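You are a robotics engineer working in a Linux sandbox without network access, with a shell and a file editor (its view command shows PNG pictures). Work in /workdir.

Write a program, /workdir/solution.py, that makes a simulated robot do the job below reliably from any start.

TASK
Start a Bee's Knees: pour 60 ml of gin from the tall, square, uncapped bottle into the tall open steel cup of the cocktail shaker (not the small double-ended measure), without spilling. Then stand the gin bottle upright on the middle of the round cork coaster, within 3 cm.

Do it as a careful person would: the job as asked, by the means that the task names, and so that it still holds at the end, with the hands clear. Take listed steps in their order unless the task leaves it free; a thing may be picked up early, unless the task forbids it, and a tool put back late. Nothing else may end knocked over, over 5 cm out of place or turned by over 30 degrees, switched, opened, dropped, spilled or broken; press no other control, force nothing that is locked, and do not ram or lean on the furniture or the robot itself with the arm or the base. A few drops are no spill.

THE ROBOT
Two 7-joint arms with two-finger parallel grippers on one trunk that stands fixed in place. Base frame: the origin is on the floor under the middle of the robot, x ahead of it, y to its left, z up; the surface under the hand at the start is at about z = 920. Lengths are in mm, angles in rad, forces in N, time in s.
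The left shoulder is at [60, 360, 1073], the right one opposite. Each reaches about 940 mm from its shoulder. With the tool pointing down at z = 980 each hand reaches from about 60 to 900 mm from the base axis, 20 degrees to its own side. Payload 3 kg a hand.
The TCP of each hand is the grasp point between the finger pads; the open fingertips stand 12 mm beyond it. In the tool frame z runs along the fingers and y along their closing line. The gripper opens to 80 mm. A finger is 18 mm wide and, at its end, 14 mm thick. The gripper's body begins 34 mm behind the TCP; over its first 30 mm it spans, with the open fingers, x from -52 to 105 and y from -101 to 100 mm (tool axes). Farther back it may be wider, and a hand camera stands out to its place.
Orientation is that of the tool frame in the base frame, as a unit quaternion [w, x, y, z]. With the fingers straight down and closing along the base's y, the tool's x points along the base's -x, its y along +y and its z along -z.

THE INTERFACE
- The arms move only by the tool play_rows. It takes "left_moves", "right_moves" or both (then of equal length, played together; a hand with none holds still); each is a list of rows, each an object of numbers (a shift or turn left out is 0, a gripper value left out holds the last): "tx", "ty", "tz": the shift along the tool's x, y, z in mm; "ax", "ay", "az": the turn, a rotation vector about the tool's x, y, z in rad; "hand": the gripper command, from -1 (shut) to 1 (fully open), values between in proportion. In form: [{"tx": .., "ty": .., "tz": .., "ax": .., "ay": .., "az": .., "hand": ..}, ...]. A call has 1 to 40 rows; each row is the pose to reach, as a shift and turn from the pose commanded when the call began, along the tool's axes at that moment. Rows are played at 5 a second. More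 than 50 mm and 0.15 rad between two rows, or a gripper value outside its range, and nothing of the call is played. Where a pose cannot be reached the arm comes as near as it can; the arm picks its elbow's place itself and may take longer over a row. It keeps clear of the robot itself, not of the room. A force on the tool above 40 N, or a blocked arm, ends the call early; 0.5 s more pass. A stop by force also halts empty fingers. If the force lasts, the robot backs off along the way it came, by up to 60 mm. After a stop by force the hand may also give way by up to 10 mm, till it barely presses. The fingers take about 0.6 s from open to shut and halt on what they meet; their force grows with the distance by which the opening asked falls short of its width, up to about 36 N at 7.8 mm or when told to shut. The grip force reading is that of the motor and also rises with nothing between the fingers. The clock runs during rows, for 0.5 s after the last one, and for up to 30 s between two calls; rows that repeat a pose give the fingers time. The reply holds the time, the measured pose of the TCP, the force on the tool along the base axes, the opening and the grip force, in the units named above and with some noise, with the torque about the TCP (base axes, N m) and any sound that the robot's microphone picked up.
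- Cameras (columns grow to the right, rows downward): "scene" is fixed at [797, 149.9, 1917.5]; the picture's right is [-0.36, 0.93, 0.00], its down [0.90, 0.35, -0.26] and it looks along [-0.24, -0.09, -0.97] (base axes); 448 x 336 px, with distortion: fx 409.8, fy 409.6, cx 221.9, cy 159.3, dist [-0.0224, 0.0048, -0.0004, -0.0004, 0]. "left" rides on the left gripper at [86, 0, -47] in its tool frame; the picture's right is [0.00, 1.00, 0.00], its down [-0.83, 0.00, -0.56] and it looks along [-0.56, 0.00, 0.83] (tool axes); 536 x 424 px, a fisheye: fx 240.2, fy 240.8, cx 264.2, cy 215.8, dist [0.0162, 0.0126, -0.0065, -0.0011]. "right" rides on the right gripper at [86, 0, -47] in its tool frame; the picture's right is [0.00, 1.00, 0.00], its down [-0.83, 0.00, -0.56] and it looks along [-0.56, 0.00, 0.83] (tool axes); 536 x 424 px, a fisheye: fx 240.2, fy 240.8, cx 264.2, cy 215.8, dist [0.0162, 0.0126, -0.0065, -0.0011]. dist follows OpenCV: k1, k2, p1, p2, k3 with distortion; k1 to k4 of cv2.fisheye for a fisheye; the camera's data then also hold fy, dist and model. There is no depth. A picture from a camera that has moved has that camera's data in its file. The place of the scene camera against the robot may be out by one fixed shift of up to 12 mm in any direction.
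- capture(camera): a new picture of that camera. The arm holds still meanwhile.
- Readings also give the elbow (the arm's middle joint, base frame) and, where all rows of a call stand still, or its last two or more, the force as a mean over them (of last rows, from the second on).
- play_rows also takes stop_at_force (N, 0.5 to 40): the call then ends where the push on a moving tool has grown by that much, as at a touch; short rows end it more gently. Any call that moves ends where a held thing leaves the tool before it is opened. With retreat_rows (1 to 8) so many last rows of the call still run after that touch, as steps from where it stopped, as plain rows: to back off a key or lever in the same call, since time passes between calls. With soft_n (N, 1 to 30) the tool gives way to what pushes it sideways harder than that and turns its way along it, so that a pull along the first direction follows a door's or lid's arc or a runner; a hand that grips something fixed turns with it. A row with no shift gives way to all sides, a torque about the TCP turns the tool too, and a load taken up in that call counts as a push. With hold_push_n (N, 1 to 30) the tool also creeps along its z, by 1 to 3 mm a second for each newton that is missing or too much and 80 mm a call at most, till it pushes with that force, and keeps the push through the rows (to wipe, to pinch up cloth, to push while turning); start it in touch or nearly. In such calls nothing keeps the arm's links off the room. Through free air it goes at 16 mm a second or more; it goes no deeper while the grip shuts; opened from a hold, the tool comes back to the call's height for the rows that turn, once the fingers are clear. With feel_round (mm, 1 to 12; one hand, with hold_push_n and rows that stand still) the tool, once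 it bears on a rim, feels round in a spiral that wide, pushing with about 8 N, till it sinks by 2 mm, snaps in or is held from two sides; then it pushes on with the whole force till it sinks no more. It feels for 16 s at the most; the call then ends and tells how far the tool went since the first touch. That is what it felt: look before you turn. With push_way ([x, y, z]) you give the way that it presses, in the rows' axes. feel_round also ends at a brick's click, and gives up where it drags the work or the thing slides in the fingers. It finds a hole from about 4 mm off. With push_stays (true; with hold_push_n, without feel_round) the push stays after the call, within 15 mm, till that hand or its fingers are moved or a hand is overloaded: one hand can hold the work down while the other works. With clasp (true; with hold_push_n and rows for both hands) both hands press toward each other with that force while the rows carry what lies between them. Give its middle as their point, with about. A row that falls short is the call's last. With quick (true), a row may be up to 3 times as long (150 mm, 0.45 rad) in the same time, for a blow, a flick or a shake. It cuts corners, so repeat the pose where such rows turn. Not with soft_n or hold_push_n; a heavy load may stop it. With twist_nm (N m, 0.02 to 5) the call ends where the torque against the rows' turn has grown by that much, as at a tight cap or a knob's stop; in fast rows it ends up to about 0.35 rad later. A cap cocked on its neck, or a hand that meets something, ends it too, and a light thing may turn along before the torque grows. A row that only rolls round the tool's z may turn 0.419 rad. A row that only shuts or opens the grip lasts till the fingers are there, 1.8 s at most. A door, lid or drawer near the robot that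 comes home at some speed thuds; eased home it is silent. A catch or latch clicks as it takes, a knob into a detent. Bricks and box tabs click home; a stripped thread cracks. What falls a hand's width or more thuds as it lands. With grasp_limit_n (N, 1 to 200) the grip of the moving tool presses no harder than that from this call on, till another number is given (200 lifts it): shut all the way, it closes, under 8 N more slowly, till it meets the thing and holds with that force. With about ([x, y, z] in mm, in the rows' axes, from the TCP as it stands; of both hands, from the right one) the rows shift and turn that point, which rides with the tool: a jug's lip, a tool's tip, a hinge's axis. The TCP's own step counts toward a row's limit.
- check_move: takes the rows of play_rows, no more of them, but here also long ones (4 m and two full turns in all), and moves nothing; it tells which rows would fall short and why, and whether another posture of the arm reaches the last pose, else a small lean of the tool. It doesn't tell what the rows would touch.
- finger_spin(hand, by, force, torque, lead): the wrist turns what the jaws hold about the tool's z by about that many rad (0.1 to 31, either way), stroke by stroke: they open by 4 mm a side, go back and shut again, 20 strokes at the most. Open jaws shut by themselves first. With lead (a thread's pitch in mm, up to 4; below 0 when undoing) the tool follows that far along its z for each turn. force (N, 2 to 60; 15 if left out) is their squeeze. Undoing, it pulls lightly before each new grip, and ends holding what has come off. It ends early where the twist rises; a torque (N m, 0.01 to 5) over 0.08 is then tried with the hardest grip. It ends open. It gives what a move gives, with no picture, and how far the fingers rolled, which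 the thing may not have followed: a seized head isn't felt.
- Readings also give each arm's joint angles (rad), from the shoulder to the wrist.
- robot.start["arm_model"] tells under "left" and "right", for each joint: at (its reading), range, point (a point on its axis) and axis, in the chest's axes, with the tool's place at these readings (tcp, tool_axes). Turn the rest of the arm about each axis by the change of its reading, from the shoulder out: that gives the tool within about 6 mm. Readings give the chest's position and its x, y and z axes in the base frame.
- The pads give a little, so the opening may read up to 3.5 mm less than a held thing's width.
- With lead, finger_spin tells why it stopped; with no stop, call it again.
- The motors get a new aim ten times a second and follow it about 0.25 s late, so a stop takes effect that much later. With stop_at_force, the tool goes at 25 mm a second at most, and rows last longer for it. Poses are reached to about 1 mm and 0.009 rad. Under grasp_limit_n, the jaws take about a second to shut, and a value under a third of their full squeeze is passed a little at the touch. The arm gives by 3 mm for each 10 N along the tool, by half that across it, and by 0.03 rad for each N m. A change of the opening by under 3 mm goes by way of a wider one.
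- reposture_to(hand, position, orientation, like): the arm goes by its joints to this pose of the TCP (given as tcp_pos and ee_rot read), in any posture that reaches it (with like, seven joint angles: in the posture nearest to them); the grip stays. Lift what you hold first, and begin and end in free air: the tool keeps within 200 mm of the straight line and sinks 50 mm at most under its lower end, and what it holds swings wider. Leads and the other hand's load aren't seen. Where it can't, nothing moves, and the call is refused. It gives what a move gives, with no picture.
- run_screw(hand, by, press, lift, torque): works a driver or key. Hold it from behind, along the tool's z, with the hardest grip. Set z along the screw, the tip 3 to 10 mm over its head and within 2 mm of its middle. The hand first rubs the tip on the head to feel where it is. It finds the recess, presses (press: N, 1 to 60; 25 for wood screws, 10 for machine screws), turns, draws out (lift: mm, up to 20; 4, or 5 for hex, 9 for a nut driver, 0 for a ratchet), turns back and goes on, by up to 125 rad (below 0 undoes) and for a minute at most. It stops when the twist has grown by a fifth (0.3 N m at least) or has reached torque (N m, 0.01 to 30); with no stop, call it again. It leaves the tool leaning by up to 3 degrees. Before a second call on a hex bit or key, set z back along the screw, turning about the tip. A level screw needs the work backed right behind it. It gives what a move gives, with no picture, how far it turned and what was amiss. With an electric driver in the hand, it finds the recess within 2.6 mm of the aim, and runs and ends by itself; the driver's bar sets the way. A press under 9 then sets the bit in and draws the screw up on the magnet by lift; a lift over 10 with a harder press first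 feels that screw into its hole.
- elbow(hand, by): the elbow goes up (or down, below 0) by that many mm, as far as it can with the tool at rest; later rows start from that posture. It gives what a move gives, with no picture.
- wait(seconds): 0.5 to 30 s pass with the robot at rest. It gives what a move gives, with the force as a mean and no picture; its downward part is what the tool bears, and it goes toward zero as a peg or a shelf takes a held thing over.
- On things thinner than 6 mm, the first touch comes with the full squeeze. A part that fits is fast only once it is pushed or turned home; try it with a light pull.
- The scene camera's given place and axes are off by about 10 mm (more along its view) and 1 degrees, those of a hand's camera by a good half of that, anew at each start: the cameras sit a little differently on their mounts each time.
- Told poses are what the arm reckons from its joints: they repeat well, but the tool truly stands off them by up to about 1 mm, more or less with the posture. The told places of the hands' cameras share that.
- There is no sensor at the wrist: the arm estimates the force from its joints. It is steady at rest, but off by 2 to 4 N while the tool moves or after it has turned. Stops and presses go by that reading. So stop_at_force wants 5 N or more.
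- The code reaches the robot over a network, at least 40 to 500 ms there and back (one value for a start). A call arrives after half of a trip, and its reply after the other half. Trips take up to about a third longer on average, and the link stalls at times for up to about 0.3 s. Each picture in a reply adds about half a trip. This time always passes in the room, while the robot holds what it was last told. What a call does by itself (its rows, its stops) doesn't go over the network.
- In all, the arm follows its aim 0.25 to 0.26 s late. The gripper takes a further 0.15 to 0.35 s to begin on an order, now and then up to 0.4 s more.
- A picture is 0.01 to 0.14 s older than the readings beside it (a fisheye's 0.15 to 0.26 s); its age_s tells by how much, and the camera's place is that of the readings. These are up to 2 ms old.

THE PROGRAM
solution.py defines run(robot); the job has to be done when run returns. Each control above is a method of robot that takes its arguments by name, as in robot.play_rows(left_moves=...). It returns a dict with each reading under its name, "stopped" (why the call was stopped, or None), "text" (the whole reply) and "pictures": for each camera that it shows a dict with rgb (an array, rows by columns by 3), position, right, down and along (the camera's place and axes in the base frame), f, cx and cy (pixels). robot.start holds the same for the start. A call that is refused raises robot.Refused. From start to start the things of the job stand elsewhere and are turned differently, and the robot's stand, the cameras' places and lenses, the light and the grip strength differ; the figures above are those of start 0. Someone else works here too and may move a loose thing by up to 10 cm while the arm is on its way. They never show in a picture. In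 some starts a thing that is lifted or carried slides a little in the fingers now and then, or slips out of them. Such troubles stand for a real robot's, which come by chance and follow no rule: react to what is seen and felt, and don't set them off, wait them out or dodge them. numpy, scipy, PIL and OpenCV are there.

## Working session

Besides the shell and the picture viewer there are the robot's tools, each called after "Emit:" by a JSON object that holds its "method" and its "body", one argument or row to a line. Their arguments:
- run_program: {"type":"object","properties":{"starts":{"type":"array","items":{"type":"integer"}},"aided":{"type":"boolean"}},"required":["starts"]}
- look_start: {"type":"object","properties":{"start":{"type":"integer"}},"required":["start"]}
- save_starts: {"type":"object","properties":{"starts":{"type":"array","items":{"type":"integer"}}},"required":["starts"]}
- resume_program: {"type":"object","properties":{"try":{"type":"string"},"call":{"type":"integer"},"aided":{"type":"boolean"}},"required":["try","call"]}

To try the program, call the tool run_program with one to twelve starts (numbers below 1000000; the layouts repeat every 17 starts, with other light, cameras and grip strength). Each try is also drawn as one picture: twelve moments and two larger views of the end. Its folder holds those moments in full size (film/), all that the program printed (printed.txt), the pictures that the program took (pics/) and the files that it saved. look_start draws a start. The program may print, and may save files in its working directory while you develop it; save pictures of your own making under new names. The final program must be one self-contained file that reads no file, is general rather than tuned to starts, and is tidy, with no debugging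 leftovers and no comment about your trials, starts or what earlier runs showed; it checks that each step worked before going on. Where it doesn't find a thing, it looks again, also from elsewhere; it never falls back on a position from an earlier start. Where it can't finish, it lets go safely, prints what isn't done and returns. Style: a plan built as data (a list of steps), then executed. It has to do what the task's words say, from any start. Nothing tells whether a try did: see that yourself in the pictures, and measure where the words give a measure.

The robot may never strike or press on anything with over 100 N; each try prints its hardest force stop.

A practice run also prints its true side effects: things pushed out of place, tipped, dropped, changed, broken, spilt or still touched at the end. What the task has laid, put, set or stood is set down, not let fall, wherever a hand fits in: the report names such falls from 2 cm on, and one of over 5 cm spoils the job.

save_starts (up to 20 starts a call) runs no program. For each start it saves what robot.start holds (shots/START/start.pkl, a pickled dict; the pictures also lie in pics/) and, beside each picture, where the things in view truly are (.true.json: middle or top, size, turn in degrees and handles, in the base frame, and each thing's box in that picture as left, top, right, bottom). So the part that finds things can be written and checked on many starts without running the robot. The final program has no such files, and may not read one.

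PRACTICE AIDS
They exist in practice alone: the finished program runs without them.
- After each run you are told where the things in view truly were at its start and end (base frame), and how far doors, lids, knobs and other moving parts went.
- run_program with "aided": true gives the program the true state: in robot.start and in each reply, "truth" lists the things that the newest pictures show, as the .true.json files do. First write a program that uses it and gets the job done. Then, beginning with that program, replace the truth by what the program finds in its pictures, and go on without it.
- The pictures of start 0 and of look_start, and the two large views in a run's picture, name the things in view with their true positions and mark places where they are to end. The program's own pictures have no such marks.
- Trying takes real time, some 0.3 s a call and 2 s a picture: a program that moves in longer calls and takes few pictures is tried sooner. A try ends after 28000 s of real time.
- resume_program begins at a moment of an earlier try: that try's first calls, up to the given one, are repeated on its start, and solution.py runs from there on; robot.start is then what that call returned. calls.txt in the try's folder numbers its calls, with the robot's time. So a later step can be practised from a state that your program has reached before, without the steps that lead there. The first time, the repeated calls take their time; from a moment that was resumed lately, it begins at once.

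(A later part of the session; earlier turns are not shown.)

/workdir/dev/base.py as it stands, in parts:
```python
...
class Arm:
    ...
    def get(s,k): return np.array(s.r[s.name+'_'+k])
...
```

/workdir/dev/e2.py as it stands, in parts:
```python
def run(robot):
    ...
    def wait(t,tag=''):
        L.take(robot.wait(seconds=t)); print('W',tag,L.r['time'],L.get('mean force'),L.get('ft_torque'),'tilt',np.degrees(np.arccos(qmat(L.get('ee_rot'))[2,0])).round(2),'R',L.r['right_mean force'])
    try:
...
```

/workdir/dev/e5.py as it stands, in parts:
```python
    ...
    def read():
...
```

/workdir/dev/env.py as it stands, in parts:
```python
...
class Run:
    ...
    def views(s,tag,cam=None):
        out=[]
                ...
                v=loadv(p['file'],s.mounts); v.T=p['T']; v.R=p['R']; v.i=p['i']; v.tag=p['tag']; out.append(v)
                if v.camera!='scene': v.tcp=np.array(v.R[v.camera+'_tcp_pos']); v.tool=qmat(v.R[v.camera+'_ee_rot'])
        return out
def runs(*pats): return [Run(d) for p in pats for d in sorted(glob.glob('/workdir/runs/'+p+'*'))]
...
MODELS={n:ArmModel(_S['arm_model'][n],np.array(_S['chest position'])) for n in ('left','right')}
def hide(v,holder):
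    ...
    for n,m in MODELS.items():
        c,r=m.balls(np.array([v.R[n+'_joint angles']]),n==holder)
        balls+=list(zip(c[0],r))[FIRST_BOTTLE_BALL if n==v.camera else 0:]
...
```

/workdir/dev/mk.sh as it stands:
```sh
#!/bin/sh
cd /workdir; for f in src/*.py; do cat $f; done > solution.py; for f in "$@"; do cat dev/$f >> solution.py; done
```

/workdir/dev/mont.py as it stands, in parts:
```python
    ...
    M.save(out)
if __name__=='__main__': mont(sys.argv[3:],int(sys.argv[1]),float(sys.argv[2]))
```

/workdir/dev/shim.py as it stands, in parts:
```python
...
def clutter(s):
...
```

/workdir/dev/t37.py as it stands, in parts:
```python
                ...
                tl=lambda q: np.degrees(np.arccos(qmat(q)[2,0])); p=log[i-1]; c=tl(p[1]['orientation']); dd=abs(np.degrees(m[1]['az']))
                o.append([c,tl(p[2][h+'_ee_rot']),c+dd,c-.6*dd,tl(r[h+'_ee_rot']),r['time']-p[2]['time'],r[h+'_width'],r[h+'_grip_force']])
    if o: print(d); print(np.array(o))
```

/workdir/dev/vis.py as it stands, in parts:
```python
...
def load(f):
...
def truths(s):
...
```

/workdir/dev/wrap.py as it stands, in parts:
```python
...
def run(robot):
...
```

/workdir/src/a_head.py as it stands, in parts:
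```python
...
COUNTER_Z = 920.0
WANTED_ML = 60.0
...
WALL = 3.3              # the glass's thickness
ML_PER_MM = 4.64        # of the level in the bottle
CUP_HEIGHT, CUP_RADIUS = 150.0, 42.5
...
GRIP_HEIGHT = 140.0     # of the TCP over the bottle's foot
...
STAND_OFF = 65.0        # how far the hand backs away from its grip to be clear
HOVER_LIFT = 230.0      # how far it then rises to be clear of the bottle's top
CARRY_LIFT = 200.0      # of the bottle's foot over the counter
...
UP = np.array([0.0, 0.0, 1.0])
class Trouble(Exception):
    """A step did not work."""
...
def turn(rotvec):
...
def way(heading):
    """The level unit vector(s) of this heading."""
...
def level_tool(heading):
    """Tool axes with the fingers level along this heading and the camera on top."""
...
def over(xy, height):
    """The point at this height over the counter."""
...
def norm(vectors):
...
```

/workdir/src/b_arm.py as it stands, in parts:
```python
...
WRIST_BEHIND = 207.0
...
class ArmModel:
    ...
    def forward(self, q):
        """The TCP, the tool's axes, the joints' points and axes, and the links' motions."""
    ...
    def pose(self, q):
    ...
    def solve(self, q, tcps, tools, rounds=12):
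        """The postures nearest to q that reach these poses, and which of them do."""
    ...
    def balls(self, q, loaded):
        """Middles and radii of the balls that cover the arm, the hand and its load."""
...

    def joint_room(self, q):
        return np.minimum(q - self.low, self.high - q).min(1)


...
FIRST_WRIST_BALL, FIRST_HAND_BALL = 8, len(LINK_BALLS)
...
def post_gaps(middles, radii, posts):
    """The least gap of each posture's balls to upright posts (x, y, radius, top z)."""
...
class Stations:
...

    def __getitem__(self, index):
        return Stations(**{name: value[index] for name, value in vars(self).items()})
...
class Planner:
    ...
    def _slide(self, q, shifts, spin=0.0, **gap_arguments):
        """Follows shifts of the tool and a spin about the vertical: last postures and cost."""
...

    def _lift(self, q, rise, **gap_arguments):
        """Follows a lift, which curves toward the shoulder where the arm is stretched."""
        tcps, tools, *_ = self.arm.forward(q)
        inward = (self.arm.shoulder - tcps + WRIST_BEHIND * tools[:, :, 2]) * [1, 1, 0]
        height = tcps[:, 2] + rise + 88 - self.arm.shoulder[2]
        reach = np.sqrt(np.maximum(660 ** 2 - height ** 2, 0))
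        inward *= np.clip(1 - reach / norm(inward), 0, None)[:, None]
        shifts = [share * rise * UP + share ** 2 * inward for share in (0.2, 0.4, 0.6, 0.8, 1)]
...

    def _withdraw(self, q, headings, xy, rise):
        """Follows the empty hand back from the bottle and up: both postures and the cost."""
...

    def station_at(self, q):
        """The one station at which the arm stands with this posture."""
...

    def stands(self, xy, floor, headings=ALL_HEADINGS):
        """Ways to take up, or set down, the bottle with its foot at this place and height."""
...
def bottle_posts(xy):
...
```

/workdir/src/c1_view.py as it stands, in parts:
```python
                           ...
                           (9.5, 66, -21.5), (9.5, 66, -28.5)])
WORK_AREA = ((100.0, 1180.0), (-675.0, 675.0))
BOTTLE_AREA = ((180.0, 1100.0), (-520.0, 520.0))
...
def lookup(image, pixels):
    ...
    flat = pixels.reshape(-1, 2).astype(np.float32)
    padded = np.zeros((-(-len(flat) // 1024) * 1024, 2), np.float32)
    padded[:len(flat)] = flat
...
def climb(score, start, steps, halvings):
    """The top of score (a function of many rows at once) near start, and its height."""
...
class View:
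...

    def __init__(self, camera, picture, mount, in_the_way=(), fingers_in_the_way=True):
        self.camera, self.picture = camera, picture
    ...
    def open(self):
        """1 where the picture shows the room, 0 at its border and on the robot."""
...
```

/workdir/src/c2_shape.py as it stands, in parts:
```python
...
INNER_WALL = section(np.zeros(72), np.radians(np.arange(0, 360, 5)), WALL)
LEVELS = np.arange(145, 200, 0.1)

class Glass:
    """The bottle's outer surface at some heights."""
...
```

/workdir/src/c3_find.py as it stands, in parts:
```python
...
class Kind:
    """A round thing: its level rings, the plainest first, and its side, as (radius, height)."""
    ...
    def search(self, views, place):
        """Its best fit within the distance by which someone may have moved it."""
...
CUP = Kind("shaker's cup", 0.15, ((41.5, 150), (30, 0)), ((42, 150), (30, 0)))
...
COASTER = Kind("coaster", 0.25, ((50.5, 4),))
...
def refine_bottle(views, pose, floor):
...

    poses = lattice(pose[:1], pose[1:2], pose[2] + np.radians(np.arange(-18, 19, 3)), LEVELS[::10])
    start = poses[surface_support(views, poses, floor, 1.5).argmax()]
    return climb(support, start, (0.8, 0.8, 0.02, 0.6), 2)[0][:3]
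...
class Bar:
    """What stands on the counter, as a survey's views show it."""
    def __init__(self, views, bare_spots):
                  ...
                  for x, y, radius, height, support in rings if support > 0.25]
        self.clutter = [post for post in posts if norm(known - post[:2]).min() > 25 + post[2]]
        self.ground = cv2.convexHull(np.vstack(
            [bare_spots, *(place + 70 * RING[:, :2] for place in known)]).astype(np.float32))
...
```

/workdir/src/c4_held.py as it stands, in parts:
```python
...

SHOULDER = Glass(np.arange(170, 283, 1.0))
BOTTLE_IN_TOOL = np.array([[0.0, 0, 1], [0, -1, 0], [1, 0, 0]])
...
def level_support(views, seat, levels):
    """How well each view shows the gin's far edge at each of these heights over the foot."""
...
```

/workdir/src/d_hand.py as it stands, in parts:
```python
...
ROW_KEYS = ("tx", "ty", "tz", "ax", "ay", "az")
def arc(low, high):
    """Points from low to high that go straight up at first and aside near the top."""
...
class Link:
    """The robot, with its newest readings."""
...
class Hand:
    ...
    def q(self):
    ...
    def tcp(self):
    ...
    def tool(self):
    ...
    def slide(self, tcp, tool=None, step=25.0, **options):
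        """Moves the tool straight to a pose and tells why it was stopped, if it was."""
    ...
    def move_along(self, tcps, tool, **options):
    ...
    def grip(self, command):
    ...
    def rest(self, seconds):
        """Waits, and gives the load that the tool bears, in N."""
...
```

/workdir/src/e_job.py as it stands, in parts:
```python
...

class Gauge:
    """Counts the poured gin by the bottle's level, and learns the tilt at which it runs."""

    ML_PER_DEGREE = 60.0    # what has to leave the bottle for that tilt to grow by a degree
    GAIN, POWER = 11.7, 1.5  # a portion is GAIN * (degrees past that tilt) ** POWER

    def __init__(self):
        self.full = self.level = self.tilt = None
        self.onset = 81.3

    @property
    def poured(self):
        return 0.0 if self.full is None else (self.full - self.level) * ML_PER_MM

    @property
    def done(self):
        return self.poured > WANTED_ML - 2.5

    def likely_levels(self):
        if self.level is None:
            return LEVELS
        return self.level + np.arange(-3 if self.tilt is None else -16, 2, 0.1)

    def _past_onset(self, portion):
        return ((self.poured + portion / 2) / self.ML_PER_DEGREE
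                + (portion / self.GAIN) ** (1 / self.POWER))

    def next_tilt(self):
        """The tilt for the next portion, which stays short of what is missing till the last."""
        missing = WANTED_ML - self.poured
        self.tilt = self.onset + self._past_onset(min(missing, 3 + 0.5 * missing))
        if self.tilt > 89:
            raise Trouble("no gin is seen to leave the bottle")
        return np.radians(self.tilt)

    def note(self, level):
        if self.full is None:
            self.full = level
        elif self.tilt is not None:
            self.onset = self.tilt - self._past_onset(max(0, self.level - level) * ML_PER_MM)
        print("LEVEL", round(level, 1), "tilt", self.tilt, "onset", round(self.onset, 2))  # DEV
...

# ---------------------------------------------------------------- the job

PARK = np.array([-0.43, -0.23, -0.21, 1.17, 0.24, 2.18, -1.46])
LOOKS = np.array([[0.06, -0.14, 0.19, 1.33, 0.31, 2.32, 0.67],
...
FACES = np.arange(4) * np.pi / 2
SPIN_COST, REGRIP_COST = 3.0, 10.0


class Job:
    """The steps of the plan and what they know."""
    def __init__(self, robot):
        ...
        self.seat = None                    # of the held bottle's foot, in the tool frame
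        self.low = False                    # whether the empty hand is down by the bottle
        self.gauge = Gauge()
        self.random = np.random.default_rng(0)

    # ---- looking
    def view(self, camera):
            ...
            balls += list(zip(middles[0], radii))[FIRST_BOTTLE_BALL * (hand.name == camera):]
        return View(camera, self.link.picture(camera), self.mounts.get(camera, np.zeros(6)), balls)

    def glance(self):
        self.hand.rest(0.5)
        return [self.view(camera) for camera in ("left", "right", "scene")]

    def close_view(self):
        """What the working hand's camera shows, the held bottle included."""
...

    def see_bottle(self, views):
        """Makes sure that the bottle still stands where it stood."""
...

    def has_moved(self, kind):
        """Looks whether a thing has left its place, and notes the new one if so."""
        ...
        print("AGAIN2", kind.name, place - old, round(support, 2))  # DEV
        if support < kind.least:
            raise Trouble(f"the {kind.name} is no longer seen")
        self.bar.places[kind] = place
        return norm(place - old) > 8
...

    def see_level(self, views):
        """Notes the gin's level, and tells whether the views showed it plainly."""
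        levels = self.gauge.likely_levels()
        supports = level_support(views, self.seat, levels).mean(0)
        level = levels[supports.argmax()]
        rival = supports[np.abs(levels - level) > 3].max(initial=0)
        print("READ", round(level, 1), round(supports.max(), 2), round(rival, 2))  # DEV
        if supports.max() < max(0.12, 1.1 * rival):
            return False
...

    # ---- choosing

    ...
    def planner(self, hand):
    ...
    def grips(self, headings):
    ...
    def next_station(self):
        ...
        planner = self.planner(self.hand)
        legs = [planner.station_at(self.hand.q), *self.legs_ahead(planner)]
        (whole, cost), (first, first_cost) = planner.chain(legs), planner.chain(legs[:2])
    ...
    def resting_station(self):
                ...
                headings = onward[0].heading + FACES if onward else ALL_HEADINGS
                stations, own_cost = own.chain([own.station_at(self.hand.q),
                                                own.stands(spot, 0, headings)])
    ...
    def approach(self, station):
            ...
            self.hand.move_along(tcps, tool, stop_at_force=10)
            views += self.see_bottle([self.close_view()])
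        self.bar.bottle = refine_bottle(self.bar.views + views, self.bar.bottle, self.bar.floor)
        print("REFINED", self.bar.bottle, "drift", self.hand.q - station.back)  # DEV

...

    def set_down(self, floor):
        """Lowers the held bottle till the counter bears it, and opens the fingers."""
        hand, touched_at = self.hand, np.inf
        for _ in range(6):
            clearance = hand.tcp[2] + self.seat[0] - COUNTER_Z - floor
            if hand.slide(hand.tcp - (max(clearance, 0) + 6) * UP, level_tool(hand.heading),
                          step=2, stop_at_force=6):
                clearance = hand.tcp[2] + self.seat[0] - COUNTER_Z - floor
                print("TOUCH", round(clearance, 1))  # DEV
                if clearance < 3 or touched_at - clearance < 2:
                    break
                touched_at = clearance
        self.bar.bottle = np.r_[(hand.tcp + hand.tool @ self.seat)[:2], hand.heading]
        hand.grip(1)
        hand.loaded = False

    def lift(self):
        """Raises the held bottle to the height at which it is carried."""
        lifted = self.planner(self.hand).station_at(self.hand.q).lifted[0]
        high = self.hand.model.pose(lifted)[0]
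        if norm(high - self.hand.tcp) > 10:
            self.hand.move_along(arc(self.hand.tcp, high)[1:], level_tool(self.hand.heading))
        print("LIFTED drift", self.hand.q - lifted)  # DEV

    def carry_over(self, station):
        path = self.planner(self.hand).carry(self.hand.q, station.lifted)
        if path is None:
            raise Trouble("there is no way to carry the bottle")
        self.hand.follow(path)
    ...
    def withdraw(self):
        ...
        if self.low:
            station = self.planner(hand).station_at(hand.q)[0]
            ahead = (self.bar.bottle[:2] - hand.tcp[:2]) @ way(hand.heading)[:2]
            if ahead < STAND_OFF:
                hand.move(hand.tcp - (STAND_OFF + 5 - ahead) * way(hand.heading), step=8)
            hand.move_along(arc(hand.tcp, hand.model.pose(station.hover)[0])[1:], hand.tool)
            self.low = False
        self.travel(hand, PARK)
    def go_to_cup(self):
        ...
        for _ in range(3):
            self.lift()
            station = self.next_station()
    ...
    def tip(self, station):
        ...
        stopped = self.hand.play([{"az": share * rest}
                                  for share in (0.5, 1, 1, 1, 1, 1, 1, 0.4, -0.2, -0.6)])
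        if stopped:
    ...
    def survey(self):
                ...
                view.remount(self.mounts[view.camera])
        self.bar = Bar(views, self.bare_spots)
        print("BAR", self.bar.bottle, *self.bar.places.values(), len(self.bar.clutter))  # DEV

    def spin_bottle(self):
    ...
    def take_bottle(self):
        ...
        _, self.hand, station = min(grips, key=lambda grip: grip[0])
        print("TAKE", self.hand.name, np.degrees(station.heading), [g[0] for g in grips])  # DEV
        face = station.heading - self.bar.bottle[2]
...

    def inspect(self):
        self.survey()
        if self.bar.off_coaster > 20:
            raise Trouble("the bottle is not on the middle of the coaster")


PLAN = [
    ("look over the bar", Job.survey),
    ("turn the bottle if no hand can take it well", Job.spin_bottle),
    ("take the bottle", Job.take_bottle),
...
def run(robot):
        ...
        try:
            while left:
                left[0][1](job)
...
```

```bash
cd /workdir; python - <<'E'
p='src/c4_held.py'; s=open(p).read()
s=s.replace("SHOULDER = Glass(np.arange(170, 283, 1.0))","SHOULDER = Glass(np.r_[np.arange(130, 170, 2.0), np.arange(170, 283, 1.0)])")
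s+='''def find_level(views, seat, low, high):
    """The gin's level between these heights, or None if the views do not show it plainly."""
    levels = np.arange(low - 5, high + 4, 0.1)
    supports = level_support(views, seat, levels).mean(0)
    bands = ndimage.gaussian_filter1d(supports, 10) * (levels > low - 2) * (levels < high - 2)
    band = bands.argmax()
    rival = bands[np.abs(levels - levels[band]) > 3.5].max(initial=0)
    print("READ", levels[band], bands[band], rival)  # DEV
    if bands[band] < max(0.11, 1.1 * rival):
        return None
    # The meniscus shows as a band, whose upper flank is the steadiest mark.
    flank = ndimage.gaussian_filter1d(supports, 6, order=1)[band:band + 35].argmin()
    return levels[band + flank]


'''
open(p,'w').write(s)
p='src/c2_shape.py'; s=open(p).read()
s=s.replace("LEVELS = np.arange(145, 200, 0.1)","LEVELS = (145.0, 200.0)     # between which the gin's surface is looked for")
open(p,'w').write(s)
p='src/c3_find.py'; s=open(p).read()
s=s.replace("pose[2] + np.radians(np.arange(-18, 19, 3)), LEVELS[::10])","pose[2] + np.radians(np.arange(-18, 19, 3)),\n                    np.arange(*LEVELS))")
s=s.replace("""        self.clutter = [post for post in posts if norm(known - post[:2]).min() > 25 + post[2]]
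""","""        self.clutter = []
        for post in sorted(map(np.array, posts), key=lambda post: -post[3]):
            if norm(known - post[:2]).min() > 25 + post[2] and not any(
                    norm(post[:2] - kept[:2]) + post[2] < kept[2] + 4 for kept in self.clutter):
                self.clutter.append(post)
""")
open(p,'w').write(s)
p='src/a_head.py'; s=open(p).read()
s=s.replace("ML_PER_MM = 4.64","ML_PER_MM = 4.75")
open(p,'w').write(s)

p='src/b_arm.py'; s=open(p).read()
old=s[s.index('    def _lift('):s.index('    def _withdraw(')]
s=s.replace(old,'''    def _lift(self, q, rise, **gap_arguments):
        tcps, tools, *_ = self.arm.forward(q)
        shift = self.arm.raised(tcps, tools, rise) - tcps
        return self._slide(q, [shift * [share ** 2, share ** 2, share]
                               for share in (0.2, 0.4, 0.6, 0.8, 1)], **gap_arguments)

''')
s=s.replace('''    def joint_room(''','''    def raised(self, tcps, tools, rise):
        """Where a lift ends, which curves toward the shoulder if the arm is stretched."""
        inward = (self.shoulder - tcps + WRIST_BEHIND * tools[..., 2]) * [1, 1, 0]
        height = tcps[..., 2] + rise + 88 - self.shoulder[2]
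        reach = np.sqrt(np.maximum(660 ** 2 - height ** 2, 0))
        return tcps + rise * UP + inward * np.clip(1 - reach / norm(inward), 0, None)[..., None]

    def joint_room(''')
old=s[s.index('    def station_at('):s.index('    def stands(')]
s=s.replace(old,'')
s=s.replace('''    def __getitem__(self, index):''','''    @classmethod
    def only(cls, q):
        """The one station at which the arm stands, with the bottle lifted."""
        return cls(np.zeros(1), np.zeros(1), *[q[None]] * 4, np.zeros(1))

    def __getitem__(self, index):''')
open(p,'w').write(s)

p='src/e_job.py'; s=open(p).read()
old=s[s.index('class Gauge:'):s.index('# ---------------------------------------------------------------- the job')]
s=s.replace(old,'''class Gauge:
    """Counts the poured gin by the bottle's level, and learns the tilt at which it runs."""

    FLOW = 0.44             # ml for each row and each squared degree past that tilt
    LEAST_FLOW = 2.0        # ml a row that are sure to run
    ML_PER_DEGREE = 48.0    # that leave the bottle while that tilt grows by a degree
    MOST_ROWS = 6

    def __init__(self):
        self.full = self.level = self.portion = None
        self.onset = 79.2

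    @property
    def poured(self):
        return 0.0 if self.full is None else (self.full - self.level) * ML_PER_MM

    @property
    def done(self):
        return self.poured > WANTED_ML - 2.5

    def likely_levels(self):
        if self.level is None:
            return LEVELS
        return self.level - (16 if self.portion else 3), self.level + 2

    def _past_onset(self, amount, rows):
        flow = amount / (rows - 0.5)
        return (self.poured + amount / 2) / self.ML_PER_DEGREE + np.sqrt(flow / self.FLOW)

    def next_portion(self):
        """The tilt and the rows to stay there; only a small rest is poured all at once."""
        missing = WANTED_ML - self.poured
        amount = min(missing, 3 + 0.55 * missing)
        rows = int(np.clip(amount / self.LEAST_FLOW + 1, 2, self.MOST_ROWS))
        degrees = self.onset + self._past_onset(amount, rows)
        if degrees > 89:
            raise Trouble("no gin is seen to leave the bottle")
        self.portion = degrees, rows
        return np.radians(degrees), rows

    def note(self, level):
        if self.full is None:
            self.full = level
        elif self.portion:
            degrees, rows = self.portion
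            onset = degrees - self._past_onset(max(0, self.level - level) * ML_PER_MM, rows)
            self.onset += min(0.7 * (onset - self.onset), 0.6)
        print("LEVEL", level, (self.full - level) * ML_PER_MM, np.array(self.portion or 0), self.onset)  # DEV
        self.level, self.portion = level, None


''')
old=s[s.index('    def see_level('):s.index('    # ---- choosing')]
s=s.replace(old,'''    def see_level(self, views):
        """Notes the gin's level, and tells whether the views showed it."""
        level = find_level(views, self.seat, *self.gauge.likely_levels())
        if level is not None:
            self.gauge.note(level)
        return level is not None

''')
s=s.replace("planner.station_at(self.hand.q), *self","Stations.only(self.hand.q), *self").replace("own.station_at(self.hand.q)","Stations.only(self.hand.q)")
old=s[s.index('    def set_down('):s.index('    def carry_over(')]
s=s.replace(old,'''    def set_down(self, floor):
        """Lowers the held bottle till the counter bears it, and opens the fingers."""
        hand, touched_at = self.hand, np.inf

        def clearance():
            return hand.tcp[2] + self.seat[0] - COUNTER_Z - floor

        for _ in range(6):
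            drop = clearance() - 14 if clearance() > 25 else max(clearance(), 0) + 6
            if hand.slide(hand.tcp - drop * UP, level_tool(hand.heading),
                          step=5 if clearance() > 25 else 2, stop_at_force=6):
                print("TOUCH", clearance())  # DEV
                if clearance() < 3 or touched_at - clearance() < 2:
                    break
                touched_at = clearance()
        self.bar.bottle = np.r_[(hand.tcp + hand.tool @ self.seat)[:2], hand.heading]
        hand.grip(1)
        hand.loaded = False

    def rise(self, lift):
        """Raises the hand to this much over the height at which it grips."""
        hand = self.hand
        rise = COUNTER_Z + GRIP_HEIGHT + lift - hand.tcp[2]
        if rise > 10:
            hand.move_along(arc(hand.tcp, hand.model.raised(hand.tcp, hand.tool, rise))[1:],
                            hand.tool)

''')
s=s.replace("self.lift()","self.rise(CARRY_LIFT)")
old=s[s.index('            station = self.planner(hand).station_at'):s.index('            self.low = False\n        self.travel')]
s=s.replace(old,'''            ahead = (self.bar.bottle[:2] - hand.tcp[:2]) @ way(hand.heading)[:2]
            if ahead < STAND_OFF - 10:
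                hand.slide(hand.tcp - (STAND_OFF + 5 - ahead) * way(hand.heading), step=8)
            self.rise(HOVER_LIFT)
''')
s=s.replace('''        if support < kind.least:
            raise''','''        if support < kind.least:
            self.bar.clutter.append(np.add(kind.post(old), [0, 0, 100, 0]))
            raise''')
old=s[s.index('    def inspect('):s.index('PLAN = [')]
s=s.replace(old,'''    def inspect(self):
        views = self.see_bottle(self.glance())
        place, support = COASTER.search(views, self.bar.places[COASTER])
        print("INSPECT", place - self.bar.bottle[:2], support)  # DEV
        if support < COASTER.least or norm(place - self.bar.bottle[:2]) > WELL_CENTRED:
            raise Trouble("the coaster is not seen under the bottle")


''')
s=s.replace('''SPIN_COST, REGRIP_COST = 3.0, 10.0
''','''SPIN_COST, REGRIP_COST = 3.0, 10.0
WELL_CENTRED = 20.0
''')
s=s.replace('''        self.gauge = Gauge()
''','''        self.gauge = Gauge()
        self.done = False
''')
s=s.replace('''        self.bar = Bar(views, self.bare_spots)
''','''        self.bar = Bar(views, self.bare_spots)
        self.done = self.gauge.done and self.bar.off_coaster < WELL_CENTRED
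''')
s=s.replace("            while left:","            while left and not job.done:")
open(p,'w').write(s)
E
cat > dev/e7.py <<'E'

_pt=Job.pour_tcp
Job.pour_tcp=lambda self,st:_pt(self,st)-70*way(st.heading)
Job.cup_is_beside=lambda s,v:True
E
dev/mk.sh shim.py wrap.py; python -c "import solution"
```

```text
(no output)
```

Emit:
{"method": "run_program", "body": {
  "starts": [51,63],
  "aided": true
}}

```text
start 51: the program ran to its end; ended at 58 s after 38 calls; force stops 0; side effects: none; picture: runs/013_start51/film.png
truly, at the start (base frame, mm): gin bottle middle [808.0, 172.0, 1072.0], turned 30.0 degrees; cocktail shaker middle [654.0, 225.0, 995.0], turned -29.0 degrees; coaster middle [714.0, -38.0, 923.0], turned 74.0 degrees; cocktail glass middle [506.0, -106.0, 979.0], turned -90.0 degrees; coupe glass middle [435.0, -205.0, 979.0], turned -90.0 degrees; lemon middle [561.0, -345.0, 951.0]
truly, at the end (base frame, mm): gin bottle middle [808.0, 172.0, 1072.0], turned 30.0 degrees; cocktail shaker middle [654.0, 225.0, 995.0], turned -29.0 degrees; coaster middle [714.0, -38.0, 923.0], turned 74.0 degrees
truly, parts that move: empty swing-top bottle stopper turns from 0 (shut) to 180 (open) degrees: -0 at the start, -0 to -0 on the way, -0 at the end
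Traceback (most recent call last):
  File "solution.py", line 1725, in run
    try: _run(robot)
         ~~~~^^^^^^^
  File "solution.py", line 1681, in run
    left[0][1](job)
    ~~~~~~~~~~^^^^^
  File "solution.py", line 1552, in survey
    self.mounts, self.bare_spots = calibrate(views)
                                   ~~~~~~~~~^^^^^^^
  File "solution.py", line 680, in calibrate
    fingers = {index: finger_middle([view for view in views if view.camera == camera])
                      ~~~~~~~~~~~~~^^^^^^^^^^^^^^^^^^^^^^^^^^^^^^^^^^^^^^^^^^^^^^^^^^^
  File "solution.py", line 647, in finger_middle
    lens = View(views[0].camera, {**views[0].picture, "position": np.zeros(3),
TypeError: View.__init__() missing 1 required positional argument: 'mount'

start 63: the program ran to its end; ended at 50 s after 38 calls; force stops 0; side effects: none; picture: runs/013_start63/film.png
truly, at the start (base frame, mm): gin bottle middle [477.0, -62.0, 1072.0], turned -117.0 degrees; cocktail shaker middle [760.0, -31.0, 995.0], turned 80.0 degrees; coaster middle [927.0, -101.0, 923.0], turned 166.0 degrees; cocktail glass middle [506.0, -206.0, 979.0], turned -90.0 degrees; coupe glass middle [435.0, -305.0, 979.0], turned -90.0 degrees; jigger middle [565.0, 285.0, 978.0], turned -90.0 degrees; lemon middle [562.0, -445.0, 951.0]
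truly, at the end (base frame, mm): gin bottle middle [477.0, -62.0, 1072.0], turned -117.0 degrees; cocktail shaker middle [760.0, -31.0, 995.0], turned 80.0 degrees; coaster middle [927.0, -101.0, 923.0], turned 166.0 degrees
Traceback (most recent call last):
  File "solution.py", line 1725, in run
    try: _run(robot)
         ~~~~^^^^^^^
  File "solution.py", line 1681, in run
    left[0][1](job)
    ~~~~~~~~~~^^^^^
  File "solution.py", line 1552, in survey
    self.mounts, self.bare_spots = calibrate(views)
                                   ~~~~~~~~~^^^^^^^
  File "solution.py", line 680, in calibrate
    fingers = {index: finger_middle([view for view in views if view.camera == camera])
                      ~~~~~~~~~~~~~^^^^^^^^^^^^^^^^^^^^^^^^^^^^^^^^^^^^^^^^^^^^^^^^^^^
  File "solution.py", line 647, in finger_middle
    lens = View(views[0].camera, {**views[0].picture, "position": np.zeros(3),
TypeError: View.__init__() missing 1 required positional argument: 'mount'
```

```bash
cd /workdir; sed -i 's/def __init__(self, camera, picture, mount, in_the_way/def __init__(self, camera, picture, mount=AS_TOLD, in_the_way/; s/^WORK_AREA = /AS_TOLD = np.zeros(6)\nWORK_AREA = /' src/c1_view.py; sed -i 's/self.mounts.get(camera, np.zeros(6))/self.mounts.get(camera, AS_TOLD)/' src/e_job.py; dev/mk.sh shim.py wrap.py
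cat > dev/mock.py <<'E'
"""Kinematic stand-in for the robot, to exercise the job's control flow."""
import env
from env import *
exec(open('/workdir/dev/shim.py').read())
class Refused(Exception): pass
class Mock:
    Refused=Refused
    def __init__(s,n,move=None,seed=0,slide=0):
        S=pickle.load(open(f'/workdir/shots/{n}/start.pkl','rb')); T=vis.truths(n); s.start=S; s.rng=np.random.default_rng(seed+100*n)
        s.q={h:np.array(S[h+'_joint angles']) for h in MODELS}; s.w={h:80. for h in MODELS}; b=T['gin bottle']
        s.foot=over(b['centre'],0); s.R=turn(np.radians(b['yaw'])*UP); s.P={CUP:np.array(T['cocktail shaker']['centre'][:2]),COASTER:np.array(T['coaster']['centre'][:2])}
        s.cl=clutter(b['centre'][0]); s.held=None; s.level=186.; s.move=move; s.mingap=(1e3,); s.calls=0; s.slide=slide; s.x0=min(300,s.P[COASTER][0]-70,s.P[CUP][0]-70) if n!=8 else 500
    def shove(s):
        old=s.foot[:2] if s.move=='bottle' else s.P[CUP if s.move=='cup' else COASTER]
        O=np.vstack([s.cl[:,:3]]+[np.r_[p,50] for p in (s.foot[:2],*s.P.values()) if norm(p-old)>1])
        for _ in range(200):
            new=old+s.rng.uniform(50,100)*way(s.rng.uniform(0,7))[:2]
            if (norm(O[:,:2]-new)-O[:,2]).min()>65 and s.x0+50<new[0]<985: break
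        print('  MOVE',s.move,old,new); old[:]=new; s.move=None
    def set(s,h,q):
        s.q[h]=q; tcp,tool=MODELS[h].pose(q)
        if s.held and s.held[0]==h: s.foot=tcp+tool@s.held[1]; s.R=tool@s.held[2]
        c,r=MODELS[h].balls(q[None],bool(s.held and s.held[0]==h and s.w[h]>60)); g=post_gaps(c,r,s.cl)[0]
        if tool[2,0]>.85 or not s.held: g=min(g,post_gaps(c,r,CUP.post(s.P[CUP]))[0])
        if not s.held: g=min(g,post_gaps(c[:,:FIRST_HAND_BALL],r[:FIRST_HAND_BALL],bottle_posts(s.foot))[0])
        s.mingap=min(s.mingap,(round(float(g)),s.calls))
        if s.move and s.calls>38 and (s.move=='bottle' or s.held and (s.move=='cup' or s.level<175)):
            if norm(tcp[:2]-(s.foot[:2] if s.move=='bottle' else s.P[CUP if s.move=='cup' else COASTER]))<300: s.shove()
    def reply(s,stopped=None):
        s.calls+=1; r={'stopped':stopped}
        for h,m in MODELS.items():
            t,R=m.pose(s.q[h]); r.update({h+'_joint angles':s.q[h],h+'_tcp_pos':t,h+'_ee_rot':np.roll(Rotation.from_matrix(R).as_quat(),1),h+'_width':s.w[h],h+'_grip_force':30,h+'_mean force':[0,0,-13.*bool(s.held)]})
        return r
    def wait(s,seconds): return s.reply()
    def reposture_to(s,hand,like,**k):
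        for q in np.linspace(s.q[hand],like,5): s.set(hand,q)
        if s.held and s.held[0]==hand and s.rng.random()<s.slide: s.held[1][0]-=7
        return s.reply()
    def play_rows(s,stop_at_force=None,**k):
        (key,rows),=k.items(); h=key[:-6]; m=MODELS[h]; t0,R0=m.pose(s.q[h]); assert 0<len(rows)<=40; last=np.zeros(6)
        for row in rows:
            v=np.array([row.get(x,0) for x in ROW_KEYS],float)
            if norm((v-last)[:3])>50 or norm((v-last)[3:])>.15: raise Refused('long row')
            last=v; q,ok=m.solve(s.q[h][None],(t0+R0@v[:3])[None],(R0@turn(v[3:]))[None],30); s.set(h,q[0]); t,R=m.pose(q[0])
            floor=920+6*(norm(s.foot[:2]-s.P[COASTER])<60)
            if s.held and s.held[0]==h and s.foot[2]<floor-.5:
                s.set(h,m.solve(q,(t+(floor-s.foot[2])*UP)[None],R[None])[0][0]); return s.reply('force')
            if row.get('hand')==1:
                if s.held and s.foot[2]>floor+8: print('  DROP',s.foot)
                s.w[h]=80.; s.held=None
            if row.get('hand')==-1 and not s.held:
                if norm((t-s.foot)[:2])>20: s.w[h]=0.
                else: s.w[h]=75. if t[2]<1150 else 28.; s.held=(h,(s.foot-t)@R,R.T@s.R)
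        if list(rows[0])==['az']:
            n=len(rows)-4; a=np.degrees(np.arccos(R0[2,0])+abs(rows[1]['az']))
            for _ in range(2*n-1): s.level-=.22*max(0,a-79.4-(186-s.level)*4.75/48)**2/4.75
            mouth=t0+R0@turn([0,0,rows[1]['az']])@(s.held[1]+[304,0,0])
            if norm(mouth[:2]-s.P[CUP])>20: print('  SPILL')
        return s.reply()
def go(n,verbose=(),**k):
    m=Mock(n,**k)
    def bar(self,views,spots):
        self.views=[]; self.bottle=np.r_[m.foot[:2],np.arctan2(m.R[1,0],m.R[0,0])+m.rng.normal(0,.03)]; self.places={k:p.copy() for k,p in m.P.items()}; self.clutter=list(m.cl)
        self.ground=np.array([[m.x0,-600],[1050,-600],[1050,600],[m.x0,600]],np.float32)
    Bar.__init__=bar; env.View=lambda *a,**k:type('V',(),dict(remount=lambda s,m:0,camera='left'))(); Link.picture=lambda s,c:0
    env.calibrate=lambda v:({'left':0,'right':0},0); env.refine_bottle=lambda v,p,f:np.r_[m.foot[:2],p[2]+(np.arctan2(m.R[1,0],m.R[0,0])-p[2]+np.pi/4)%(np.pi/2)-np.pi/4]
    env.bottle_support=lambda v,p,floor,sigma:.3*np.exp(-norm(p[:,:2]-m.foot[:2])**2/50); Kind.search=lambda s,v,p:(m.P[COASTER if s is COASTER else CUP].copy(),.5)
    env.find_seat=lambda v:(m.held[1].copy(),.2); env.find_level=lambda v,s,lo,hi:m.level
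    env.print=lambda *a: (not a[0].isupper() or a[0] in verbose) and print('  ',*a)
    t=time.time(); print(n,k); run(m); print('   ml %.0f off %.0f'%((186-m.level)*4.75,norm(m.foot[:2]-m.P[COASTER])),'gap',m.mingap,'calls',m.calls,'%.0fs'%(time.time()-t))
if __name__=='__main__':
    for n in map(int,sys.argv[2:]) if sys.argv[2:] else range(17): go(n,**eval('dict(%s)'%sys.argv[1]))
E
cd dev; python mock.py "verbose=('SPIN','TIGHT TRAVEL')" 2>&1 | grep -v Done | cut -c1-150 | sed "s/{'verbose.*//" | tr '\n' ' ' | sed 's/s \([0-9]\+\)  /s\n\1 /g'
```

```text
0 {}    SPIN left [-84.     41.784] inf Traceback (most recent call last):   File "/workdir/dev/mock.py", line 72, in <module>     for n in map(int,sys.argv[2:]) if sys.argv[2:] else range(17): go(n,**eval('dict(%s)'%sys.argv[1]))                                                                    ~~^^^^^^^^^^^^^^^^^^^^^^^^^^^^^^^^^^   File "/workdir/dev/mock.py", line 70, in go     t=time.time(); print(n,k); run(m); print('   ml %.0f off %.0f'%((186-m.level)*4.75,norm(m.foot[:2]-m.P[COASTER])),'gap',m.mingap,'calls',m.calls,'                                ~~~^^^   File "/workdir/src/e_job.py", line 495, in run     left[0][1](job)     ~~~~~~~~~~^^^^^   File "/workdir/src/e_job.py", line 434, in pour     self.tip(station)     ~~~~~~~~^^^^^^^^^   File "/workdir/src/e_job.py", line 332, in tip     tilt = self.gauge.next_tilt()            ^^^^^^^^^^^^^^^^^^^^ AttributeError: 'Gauge' object has no attribute 'next_tilt' 
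```

```bash
cd /workdir; python - <<'E'
p='src/e_job.py'; s=open(p).read()
s=s.replace("tilt = self.gauge.next_tilt()","tilt, rows = self.gauge.next_portion()").replace("(0.5, 1, 1, 1, 1, 1, 1, 0.4, -0.2, -0.6)","(0.5, *[1] * rows, 0.4, -0.2, -0.6)")
open(p,'w').write(s)
p='dev/mock.py'; s=open(p).read()
s=s.replace("print(n,k); run","print(n,end=' '); run").replace("and print('  ',*a)","and a[0][:4]!='Done' and print(*[np.round(x,1) if not isinstance(x,str) else x for x in a],end=' | ')").replace("print('  MOVE',s.move,old,new)","print('MOVE',new.round(),end=' | ')")
open(p,'w').write(s)
E
dev/mk.sh shim.py wrap.py; cd dev; python mock.py "verbose=('SPIN','TIGHT TRAVEL')"
```

```text
0 SPIN left [-84.   41.8] inf |    ml 58 off 0 gap (29, 90) calls 139 6s
1    ml 58 off 0 gap (42, 38) calls 92 5s
2 SPIN left [-72.  -19.5] inf |    ml 58 off 0 gap (31, 84) calls 137 5s
3    ml 58 off 0 gap (20, 38) calls 91 4s
4    ml 58 off 0 gap (42, 37) calls 92 4s
5    ml 58 off 0 gap (32, 47) calls 92 4s
6    ml 58 off 0 gap (42, 39) calls 92 3s
7    ml 58 off 0 gap (35, 85) calls 90 3s
8 SPIN right [  0.  -42.5] inf |    ml 58 off 0 gap (21, 89) calls 141 6s
9    ml 58 off 0 gap (42, 38) calls 92 3s
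10 SPIN left [-108.    32.6] 13.4 |    ml 58 off 0 gap (28, 94) calls 140 5s
11    ml 58 off 0 gap (35, 82) calls 89 3s
12    ml 58 off 0 gap (19, 133) calls 143 23s
13    ml 58 off 0 gap (28, 39) calls 91 4s
14    ml 58 off 0 gap (42, 38) calls 92 4s
15 SPIN left [  0. -36.] inf |    ml 58 off 0 gap (42, 83) calls 136 5s
16 SPIN left [-72.  -25.6] 6.4 |    ml 58 off 0 gap (42, 85) calls 137 6s
```

```bash
cd /workdir/dev; (for m in bottle cup coaster; do for s in 0 1; do echo == $m; nice python mock.py "move='$m',seed=$s"; done; done; echo == slide;  nice python mock.py "slide=.15") > mock.out 2>&1 &
```

```text
(no output)
```

Emit:
{"method": "run_program", "body": {
  "starts": [51,63],
  "aided": true
}}

```text
start 51: the program ran to its end; ended at 181 s after 99 calls; force stops 0; side effects: none; picture: runs/014_start51/film.png
truly, at the start (base frame, mm): gin bottle middle [808.0, 172.0, 1072.0], turned 30.0 degrees; cocktail shaker middle [654.0, 225.0, 995.0], turned -29.0 degrees; coaster middle [714.0, -38.0, 923.0], turned 74.0 degrees; cocktail glass middle [506.0, -106.0, 979.0], turned -90.0 degrees; coupe glass middle [435.0, -205.0, 979.0], turned -90.0 degrees; lemon middle [561.0, -345.0, 951.0]
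truly, at the end (base frame, mm): gin bottle middle [807.0, 173.0, 1072.0], turned 74.0 degrees; cocktail shaker middle [654.0, 225.0, 995.0], turned -29.0 degrees; coaster middle [714.0, -38.0, 923.0], turned 74.0 degrees
truly, parts that move: empty swing-top bottle stopper turns from 0 (shut) to 180 (open) degrees: -0 at the start, -0 to -0 on the way, -0 at the end
Traceback (most recent call last):
  File "solution.py", line 1726, in run
    try: _run(robot)
         ~~~~^^^^^^^
  File "solution.py", line 1682, in run
    left[0][1](job)
    ~~~~~~~~~~^^^^^
  File "solution.py", line 1586, in spin_bottle
    self.survey()
    ~~~~~~~~~~~^^
  File "solution.py", line 1556, in survey
    self.bar = Bar(views, self.bare_spots)
               ~~~^^^^^^^^^^^^^^^^^^^^^^^^
  File "solution.py", line 952, in __init__
    self.bottle, support = max((fit_bottle(views, xy, floor) for xy in bottle_candidates(views)
                           ~~~^^^^^^^^^^^^^^^^^^^^^^^^^^^^^^^^^^^^^^^^^^^^^^^^^^^^^^^^^^^^^^^^^
  File "solution.py", line 952, in <genexpr>
    self.bottle, support = max((fit_bottle(views, xy, floor) for xy in bottle_candidates(views)
                                ~~~~~~~~~~^^^^^^^^^^^^^^^^^^
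  File "solution.py", line 890, in fit_bottle
    start = poses[bottle_support(views, poses, floor, 1.5).argmax()]
                  ~~~~~~~~~~~~~~^^^^^^^^^^^^^^^^^^^^^^^^^^
  File "solution.py", line 878, in bottle_support
    weight = view.sees(points) * np.minimum(1, 2 * norm(rays[:, :2]) / norm(rays) / pixel[:, 0])
             ~~~~~~~~~^^^^^^^^
  File "solution.py", line 577, in sees
    return lookup(self.open, self.project(points))
  File "solution.py", line 470, in lookup
    values = cv2.remap(image, padded.reshape(-1, 1024, 2), None, cv2.INTER_LINEAR)
cv2.error: OpenCV(4.12.0) /io/opencv/modules/imgproc/src/imgwarp.cpp:1703: error: (-215:Assertion failed) !_map1.empty() in function 'remap'

start 63: the program ran to its end; ended at 336 s after 191 calls; force stops 0; side effects: none; picture: runs/014_start63/film.png
truly, at the start (base frame, mm): gin bottle middle [477.0, -62.0, 1072.0], turned -117.0 degrees; cocktail shaker middle [760.0, -31.0, 995.0], turned 80.0 degrees; coaster middle [927.0, -101.0, 923.0], turned 166.0 degrees; cocktail glass middle [506.0, -206.0, 979.0], turned -90.0 degrees; coupe glass middle [435.0, -305.0, 979.0], turned -90.0 degrees; jigger middle [565.0, 285.0, 978.0], turned -90.0 degrees; lemon middle [562.0, -445.0, 951.0]
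truly, at the end (base frame, mm): gin bottle middle [927.0, -105.0, 1078.0], turned -129.0 degrees; cocktail shaker middle [760.0, -31.0, 995.0], turned 80.0 degrees; coaster middle [927.0, -101.0, 923.0], turned 166.0 degrees
191 Done: 60 ml poured, and the bottle stands 1 mm from the coaster's middle.
```

```bash
cd /workdir; grep -v "REFUSED" runs/014_start51/notes.txt | cut -c1-130; grep -v "REFUSED\|SEAT" runs/014_start63/notes.txt | cut -c1-130; grep -n "==\|Could\|SPILL\|DROP\|gap (-\|Error" dev/mock.out | cut -c1-330
```

```text
38 57s BAR [807.2 172.2   0.5] [653.5 224.5] [713.5 -38.5] 21 err [-0.8  0.2 -1.3]
38 57s SPIN left [-84.   43.3] inf
45 87s SEE [ 1.  -0.5  0. ] 0.22
48 95s SEE [ 1.  -1.5  0. ] 0.13
51 100s SEE [ 0.5 -1.   0. ] 0.18
51 100s REFINED [807.4  172.     0.53] drift [-0.02 -0.01  0.03  0.   -0.02 -0.01  0.  ] err [-0.6 -0.   0.3]
53 106s NECK 31.1
38 50s BAR [478.2  -63.4    1.09] [761. -33.] [ 929.  -104.5] 18 err [ 1.2 -1.4 -0.7]
38 50s TAKE right 332.29 [np.float64(11.154287390070909), np.float64(10.825278716630647)]
44 78s SEE [0.  1.5 0. ] 0.16
47 85s SEE [0. 1. 0.] 0.25
50 92s SEE [0. 1. 0.] 0.25
50 92s REFINED [478.2  -62.4    1.08] drift [-0.08  0.    0.08 -0.01  0.    0.01 -0.  ] err [ 1.2 -0.4 -1. ]
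57 104s POUR AT -84.0 -1.0 0.46 [ 1.08  0.85 -0.35  1.17 -1.01  2.14 -1.09]
62 108s AGAIN shaker's cup [0.5 0.5] 0.26
74 127s READ 184.9 0.27 0.1
74 127s LEVEL 186.3 0.0 0 79.2
74 127s RIM [ 0.5 -0.5] 0.47
85 141s READ 176.0 0.28 0.09
85 141s LEVEL 177.4 42.28 [83.43  6.  ] 78.93
85 141s RIM [ 1.  -0.5] 0.46
96 155s READ 172.2 0.27 0.08
96 155s LEVEL 173.7 59.85 [82.24  6.  ] 78.61
104 191s TOUCH 1.0
147 248s BAR [499.2   89.4    0.52] [761.  -33.5] [ 928.  -104.5] 18 err [ 1.2 -0.6 -0.3]
147 248s TAKE right 119.71 [np.float64(10.038612208321291), np.float64(2.3330871767310937), np.float64(10.037257385713788)]
154 272s SEE [-1.5 -1.   0. ] 0.17
157 279s SEE [-1.  -1.5  0. ] 0.21
160 286s SEE [-2.5  1.5  0. ] 0.24
160 286s REFINED [498.4   89.4    0.48] drift [-0.03 -0.02  0.04  0.   -0.02 -0.02 -0.  ] err [ 0.4 -0.6 -2.3]
173 304s AGAIN coaster [1.5 0.5] 0.67
180 317s AGAIN coaster [1.  0.5] 0.61
181 321s TOUCH 1.0
191 336s SEE [ 0.  -3.5  0. ] 0.23
191 336s INSPECT [-0.36  1.27] 0.48
191 336s Done: 60 ml poured, and the bottle stands 1 mm from the coaster's middle.
1:== bottle
2:0 MOVE [869. 190.] | Could not turn the bottle if no hand can take it well: the fingers missed the bottle's neck. |    ml 58 off 0 gap (20, 133) calls 184 8s
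3:1 MOVE [333.  60.] | Could not take the bottle: the bottle is not in the fingers. |    ml 58 off 0 gap (1, 39) calls 140 8s
4:2 MOVE [ 755. -154.] | Could not turn the bottle if no hand can take it well: the fingers missed the bottle's neck. |    ml 58 off 0 gap (42, 82) calls 135 5s
5:3 MOVE [667.  -9.] | Could not take the bottle: the bottle is not in the fingers. |    ml 58 off 0 gap (-16, 39) calls 137 6s
7:5 MOVE [769.  15.] | Could not take the bottle: the bottle is not in the fingers. |    ml 58 off 0 gap (-38, 39) calls 137 6s
8:6 MOVE [449. -92.] | Could not take the bottle: the bottle is not in the fingers. |    ml 58 off 0 gap (23, 87) calls 139 7s
9:7 MOVE [576. 106.] | Could not take the bottle: the bottle is not in the fingers. |    ml 58 off 0 gap (16, 83) calls 135 7s
11:9 MOVE [872. -63.] | Could not take the bottle: the bottle is not in the fingers. |    ml 58 off 0 gap (41, 88) calls 137 4s
15:13 MOVE [ 552. -143.] | Could not take the bottle: the bottle is not in the fingers. |    ml 58 off 0 gap (27, 84) calls 136 9s
16:14 MOVE [664.  13.] | Could not take the bottle: the bottle is not in the fingers. |    ml 58 off 0 gap (29, 84) calls 136 15s
18:16 MOVE [682.   5.] | Could not turn the bottle if no hand can take it well: the fingers missed the bottle's neck. |    ml 58 off 0 gap (-25, 39) calls 137 7s
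19:== bottle
20:0 MOVE [860. 255.] | Could not turn the bottle if no hand can take it well: the fingers missed the bottle's neck. |    ml 58 off 0 gap (11, 39) calls 185 8s
21:1 MOVE [416. -60.] | Could not take the bottle: the bottle is not in the fingers. |    ml 58 off 0 gap (32, 86) calls 142 8s
22:2 MOVE [ 680. -250.] | Could not turn the bottle if no hand can take it well: the fingers missed the bottle's neck. |    ml 58 off 0 gap (37, 126) calls 187 8s
23:3 MOVE [690.  -6.] | Could not take the bottle: the bottle is not in the fingers. |    ml 58 off 0 gap (22, 35) calls 137 7s
25:5 MOVE [707. 123.] | Could not take the bottle: the bottle is not in the fingers. |    ml 58 off 0 gap (31, 133) calls 182 9s
26:6 MOVE [496. -77.] | Could not take the bottle: the bottle is not in the fingers. |    ml 58 off 0 gap (39, 88) calls 137 4s
27:7 MOVE [587.  27.] | Could not take the bottle: the bottle is not in the fingers. |    ml 58 off 0 gap (35, 130) calls 135 5s
29:9 MOVE [ 767. -143.] | Could not take the bottle: the bottle is not in the fingers. |    ml 58 off 0 gap (-46, 39) calls 136 4s
32:12 MOVE [466.  -3.] | Could not take the bottle: the bottle is not in the fingers. |    ml 58 off 0 gap (16, 39) calls 188 29s
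33:13 MOVE [521. -58.] | Could not take the bottle: the bottle is not in the fingers. |    ml 58 off 0 gap (19, 80) calls 136 11s
34:14 MOVE [568.  73.] | Could not take the bottle: the bottle is not in the fingers. |    ml 58 off 0 gap (-15, 39) calls 136 8s
36:16 MOVE [769. -45.] | Could not turn the bottle if no hand can take it well: the fingers missed the bottle's neck. |    ml 58 off 0 gap (41, 84) calls 137 10s
37:== cup
50:12 MOVE [764. -85.] | Could not stand the bottle on the coaster: this grip does not get the bottle to the coaster. | Could not stand the bottle on the coaster: this grip does not get the bottle to the coaster. | Could not stand the bottle on the coaster: this grip does not get the bottle to the coaster. | Could not stand the 
52:14 MOVE [448.  -2.] |    ml 58 off 0 gap (-21, 39) calls 102 5s
55:== cup
62:6 MOVE [961. 189.] | Could not pour the gin into the shaker's cup: this grip does not get the bottle to the cup. |    ml 58 off 0 gap (41, 113) calls 229 16s
72:16 MOVE [812. 116.] |    ml 58 off 0 gap (-4, 94) calls 161 7s
73:== coaster
```

```bash
cd /workdir; python - <<'E'
p='src/c1_view.py'; s=open(p).read()
s=s.replace("(-(-len(flat) // 1024) * 1024, 2)","((len(flat) // 1024 + 1) * 1024, 2)")
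open(p,'w').write(s)
p='src/e_job.py'; s=open(p).read()
old=s[s.index('    def see_bottle('):s.index('    def has_moved(')]
s=s.replace(old,'''    def see_bottle(self, cameras=CAMERAS):
        """Makes sure that the bottle still stands where it stood, and gives the views."""
        views = self.glance(cameras)
        pose, support = climb(partial(bottle_support, views, floor=self.bar.floor, sigma=1.5),
                              self.bar.bottle, (1, 1, 0), 1)
        print("SEE", len(views), pose - self.bar.bottle, round(support, 2))  # DEV
        if support > 0.1 and norm(pose - self.bar.bottle) < 7:
            return views
        if cameras is CAMERAS:
            raise Trouble("the bottle is no longer where it stood")
        return self.see_bottle()

''')
s=s.replace('''    def glance(self):
        self.hand.rest(0.5)
        return [self.view(camera) for camera in ("left", "right", "scene")]''','''    def glance(self, cameras=CAMERAS):
        self.hand.rest(0.5)
        return [self.view(camera) for camera in cameras]''')
s=s.replace('''                hand.rest(0.5)
                views.append(self.view(hand.name))
''','''                views += self.glance([hand.name])
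''')
s=s.replace("self.see_bottle(self.glance())","self.see_bottle()").replace("self.see_bottle([self.close_view()])","self.see_bottle([self.hand.name])")
s=s.replace("PARK = np.array(",'CAMERAS = ("left", "right", "scene")\nPARK = np.array(')
s=s.replace("[g[0] for g in grips]","np.array([g[0] for g in grips])").replace(', "drift", self.hand.q - station.back','')
open(p,'w').write(s)
E
dev/mk.sh shim.py wrap.py; sed -i 's/s.calls>38/s.calls>29/' dev/mock.py; cd dev; python mock.py "move='bottle'" 3 0; sed -n '/== coaster/,$p' mock.out | grep "==\|Could\|SPILL\|DROP\|gap (-\|Error" | cut -c1-250
```

```text
3 MOVE [667.  -9.] | Could not take the bottle: the bottle is no longer where it stood. |    ml 58 off 0 gap (42, 73) calls 127 7s
0 MOVE [869. 190.] | Could not turn the bottle if no hand can take it well: the bottle is no longer where it stood. |    ml 58 off 0 gap (20, 125) calls 176 8s
== coaster
12 MOVE [927. -22.] | Could not stand the bottle on the coaster: this grip does not get the bottle to the coaster. | Could not stand the bottle on the coaster: this grip does not get the bottle to the coaster. | Could not stand the bottle on the coas
== coaster
```

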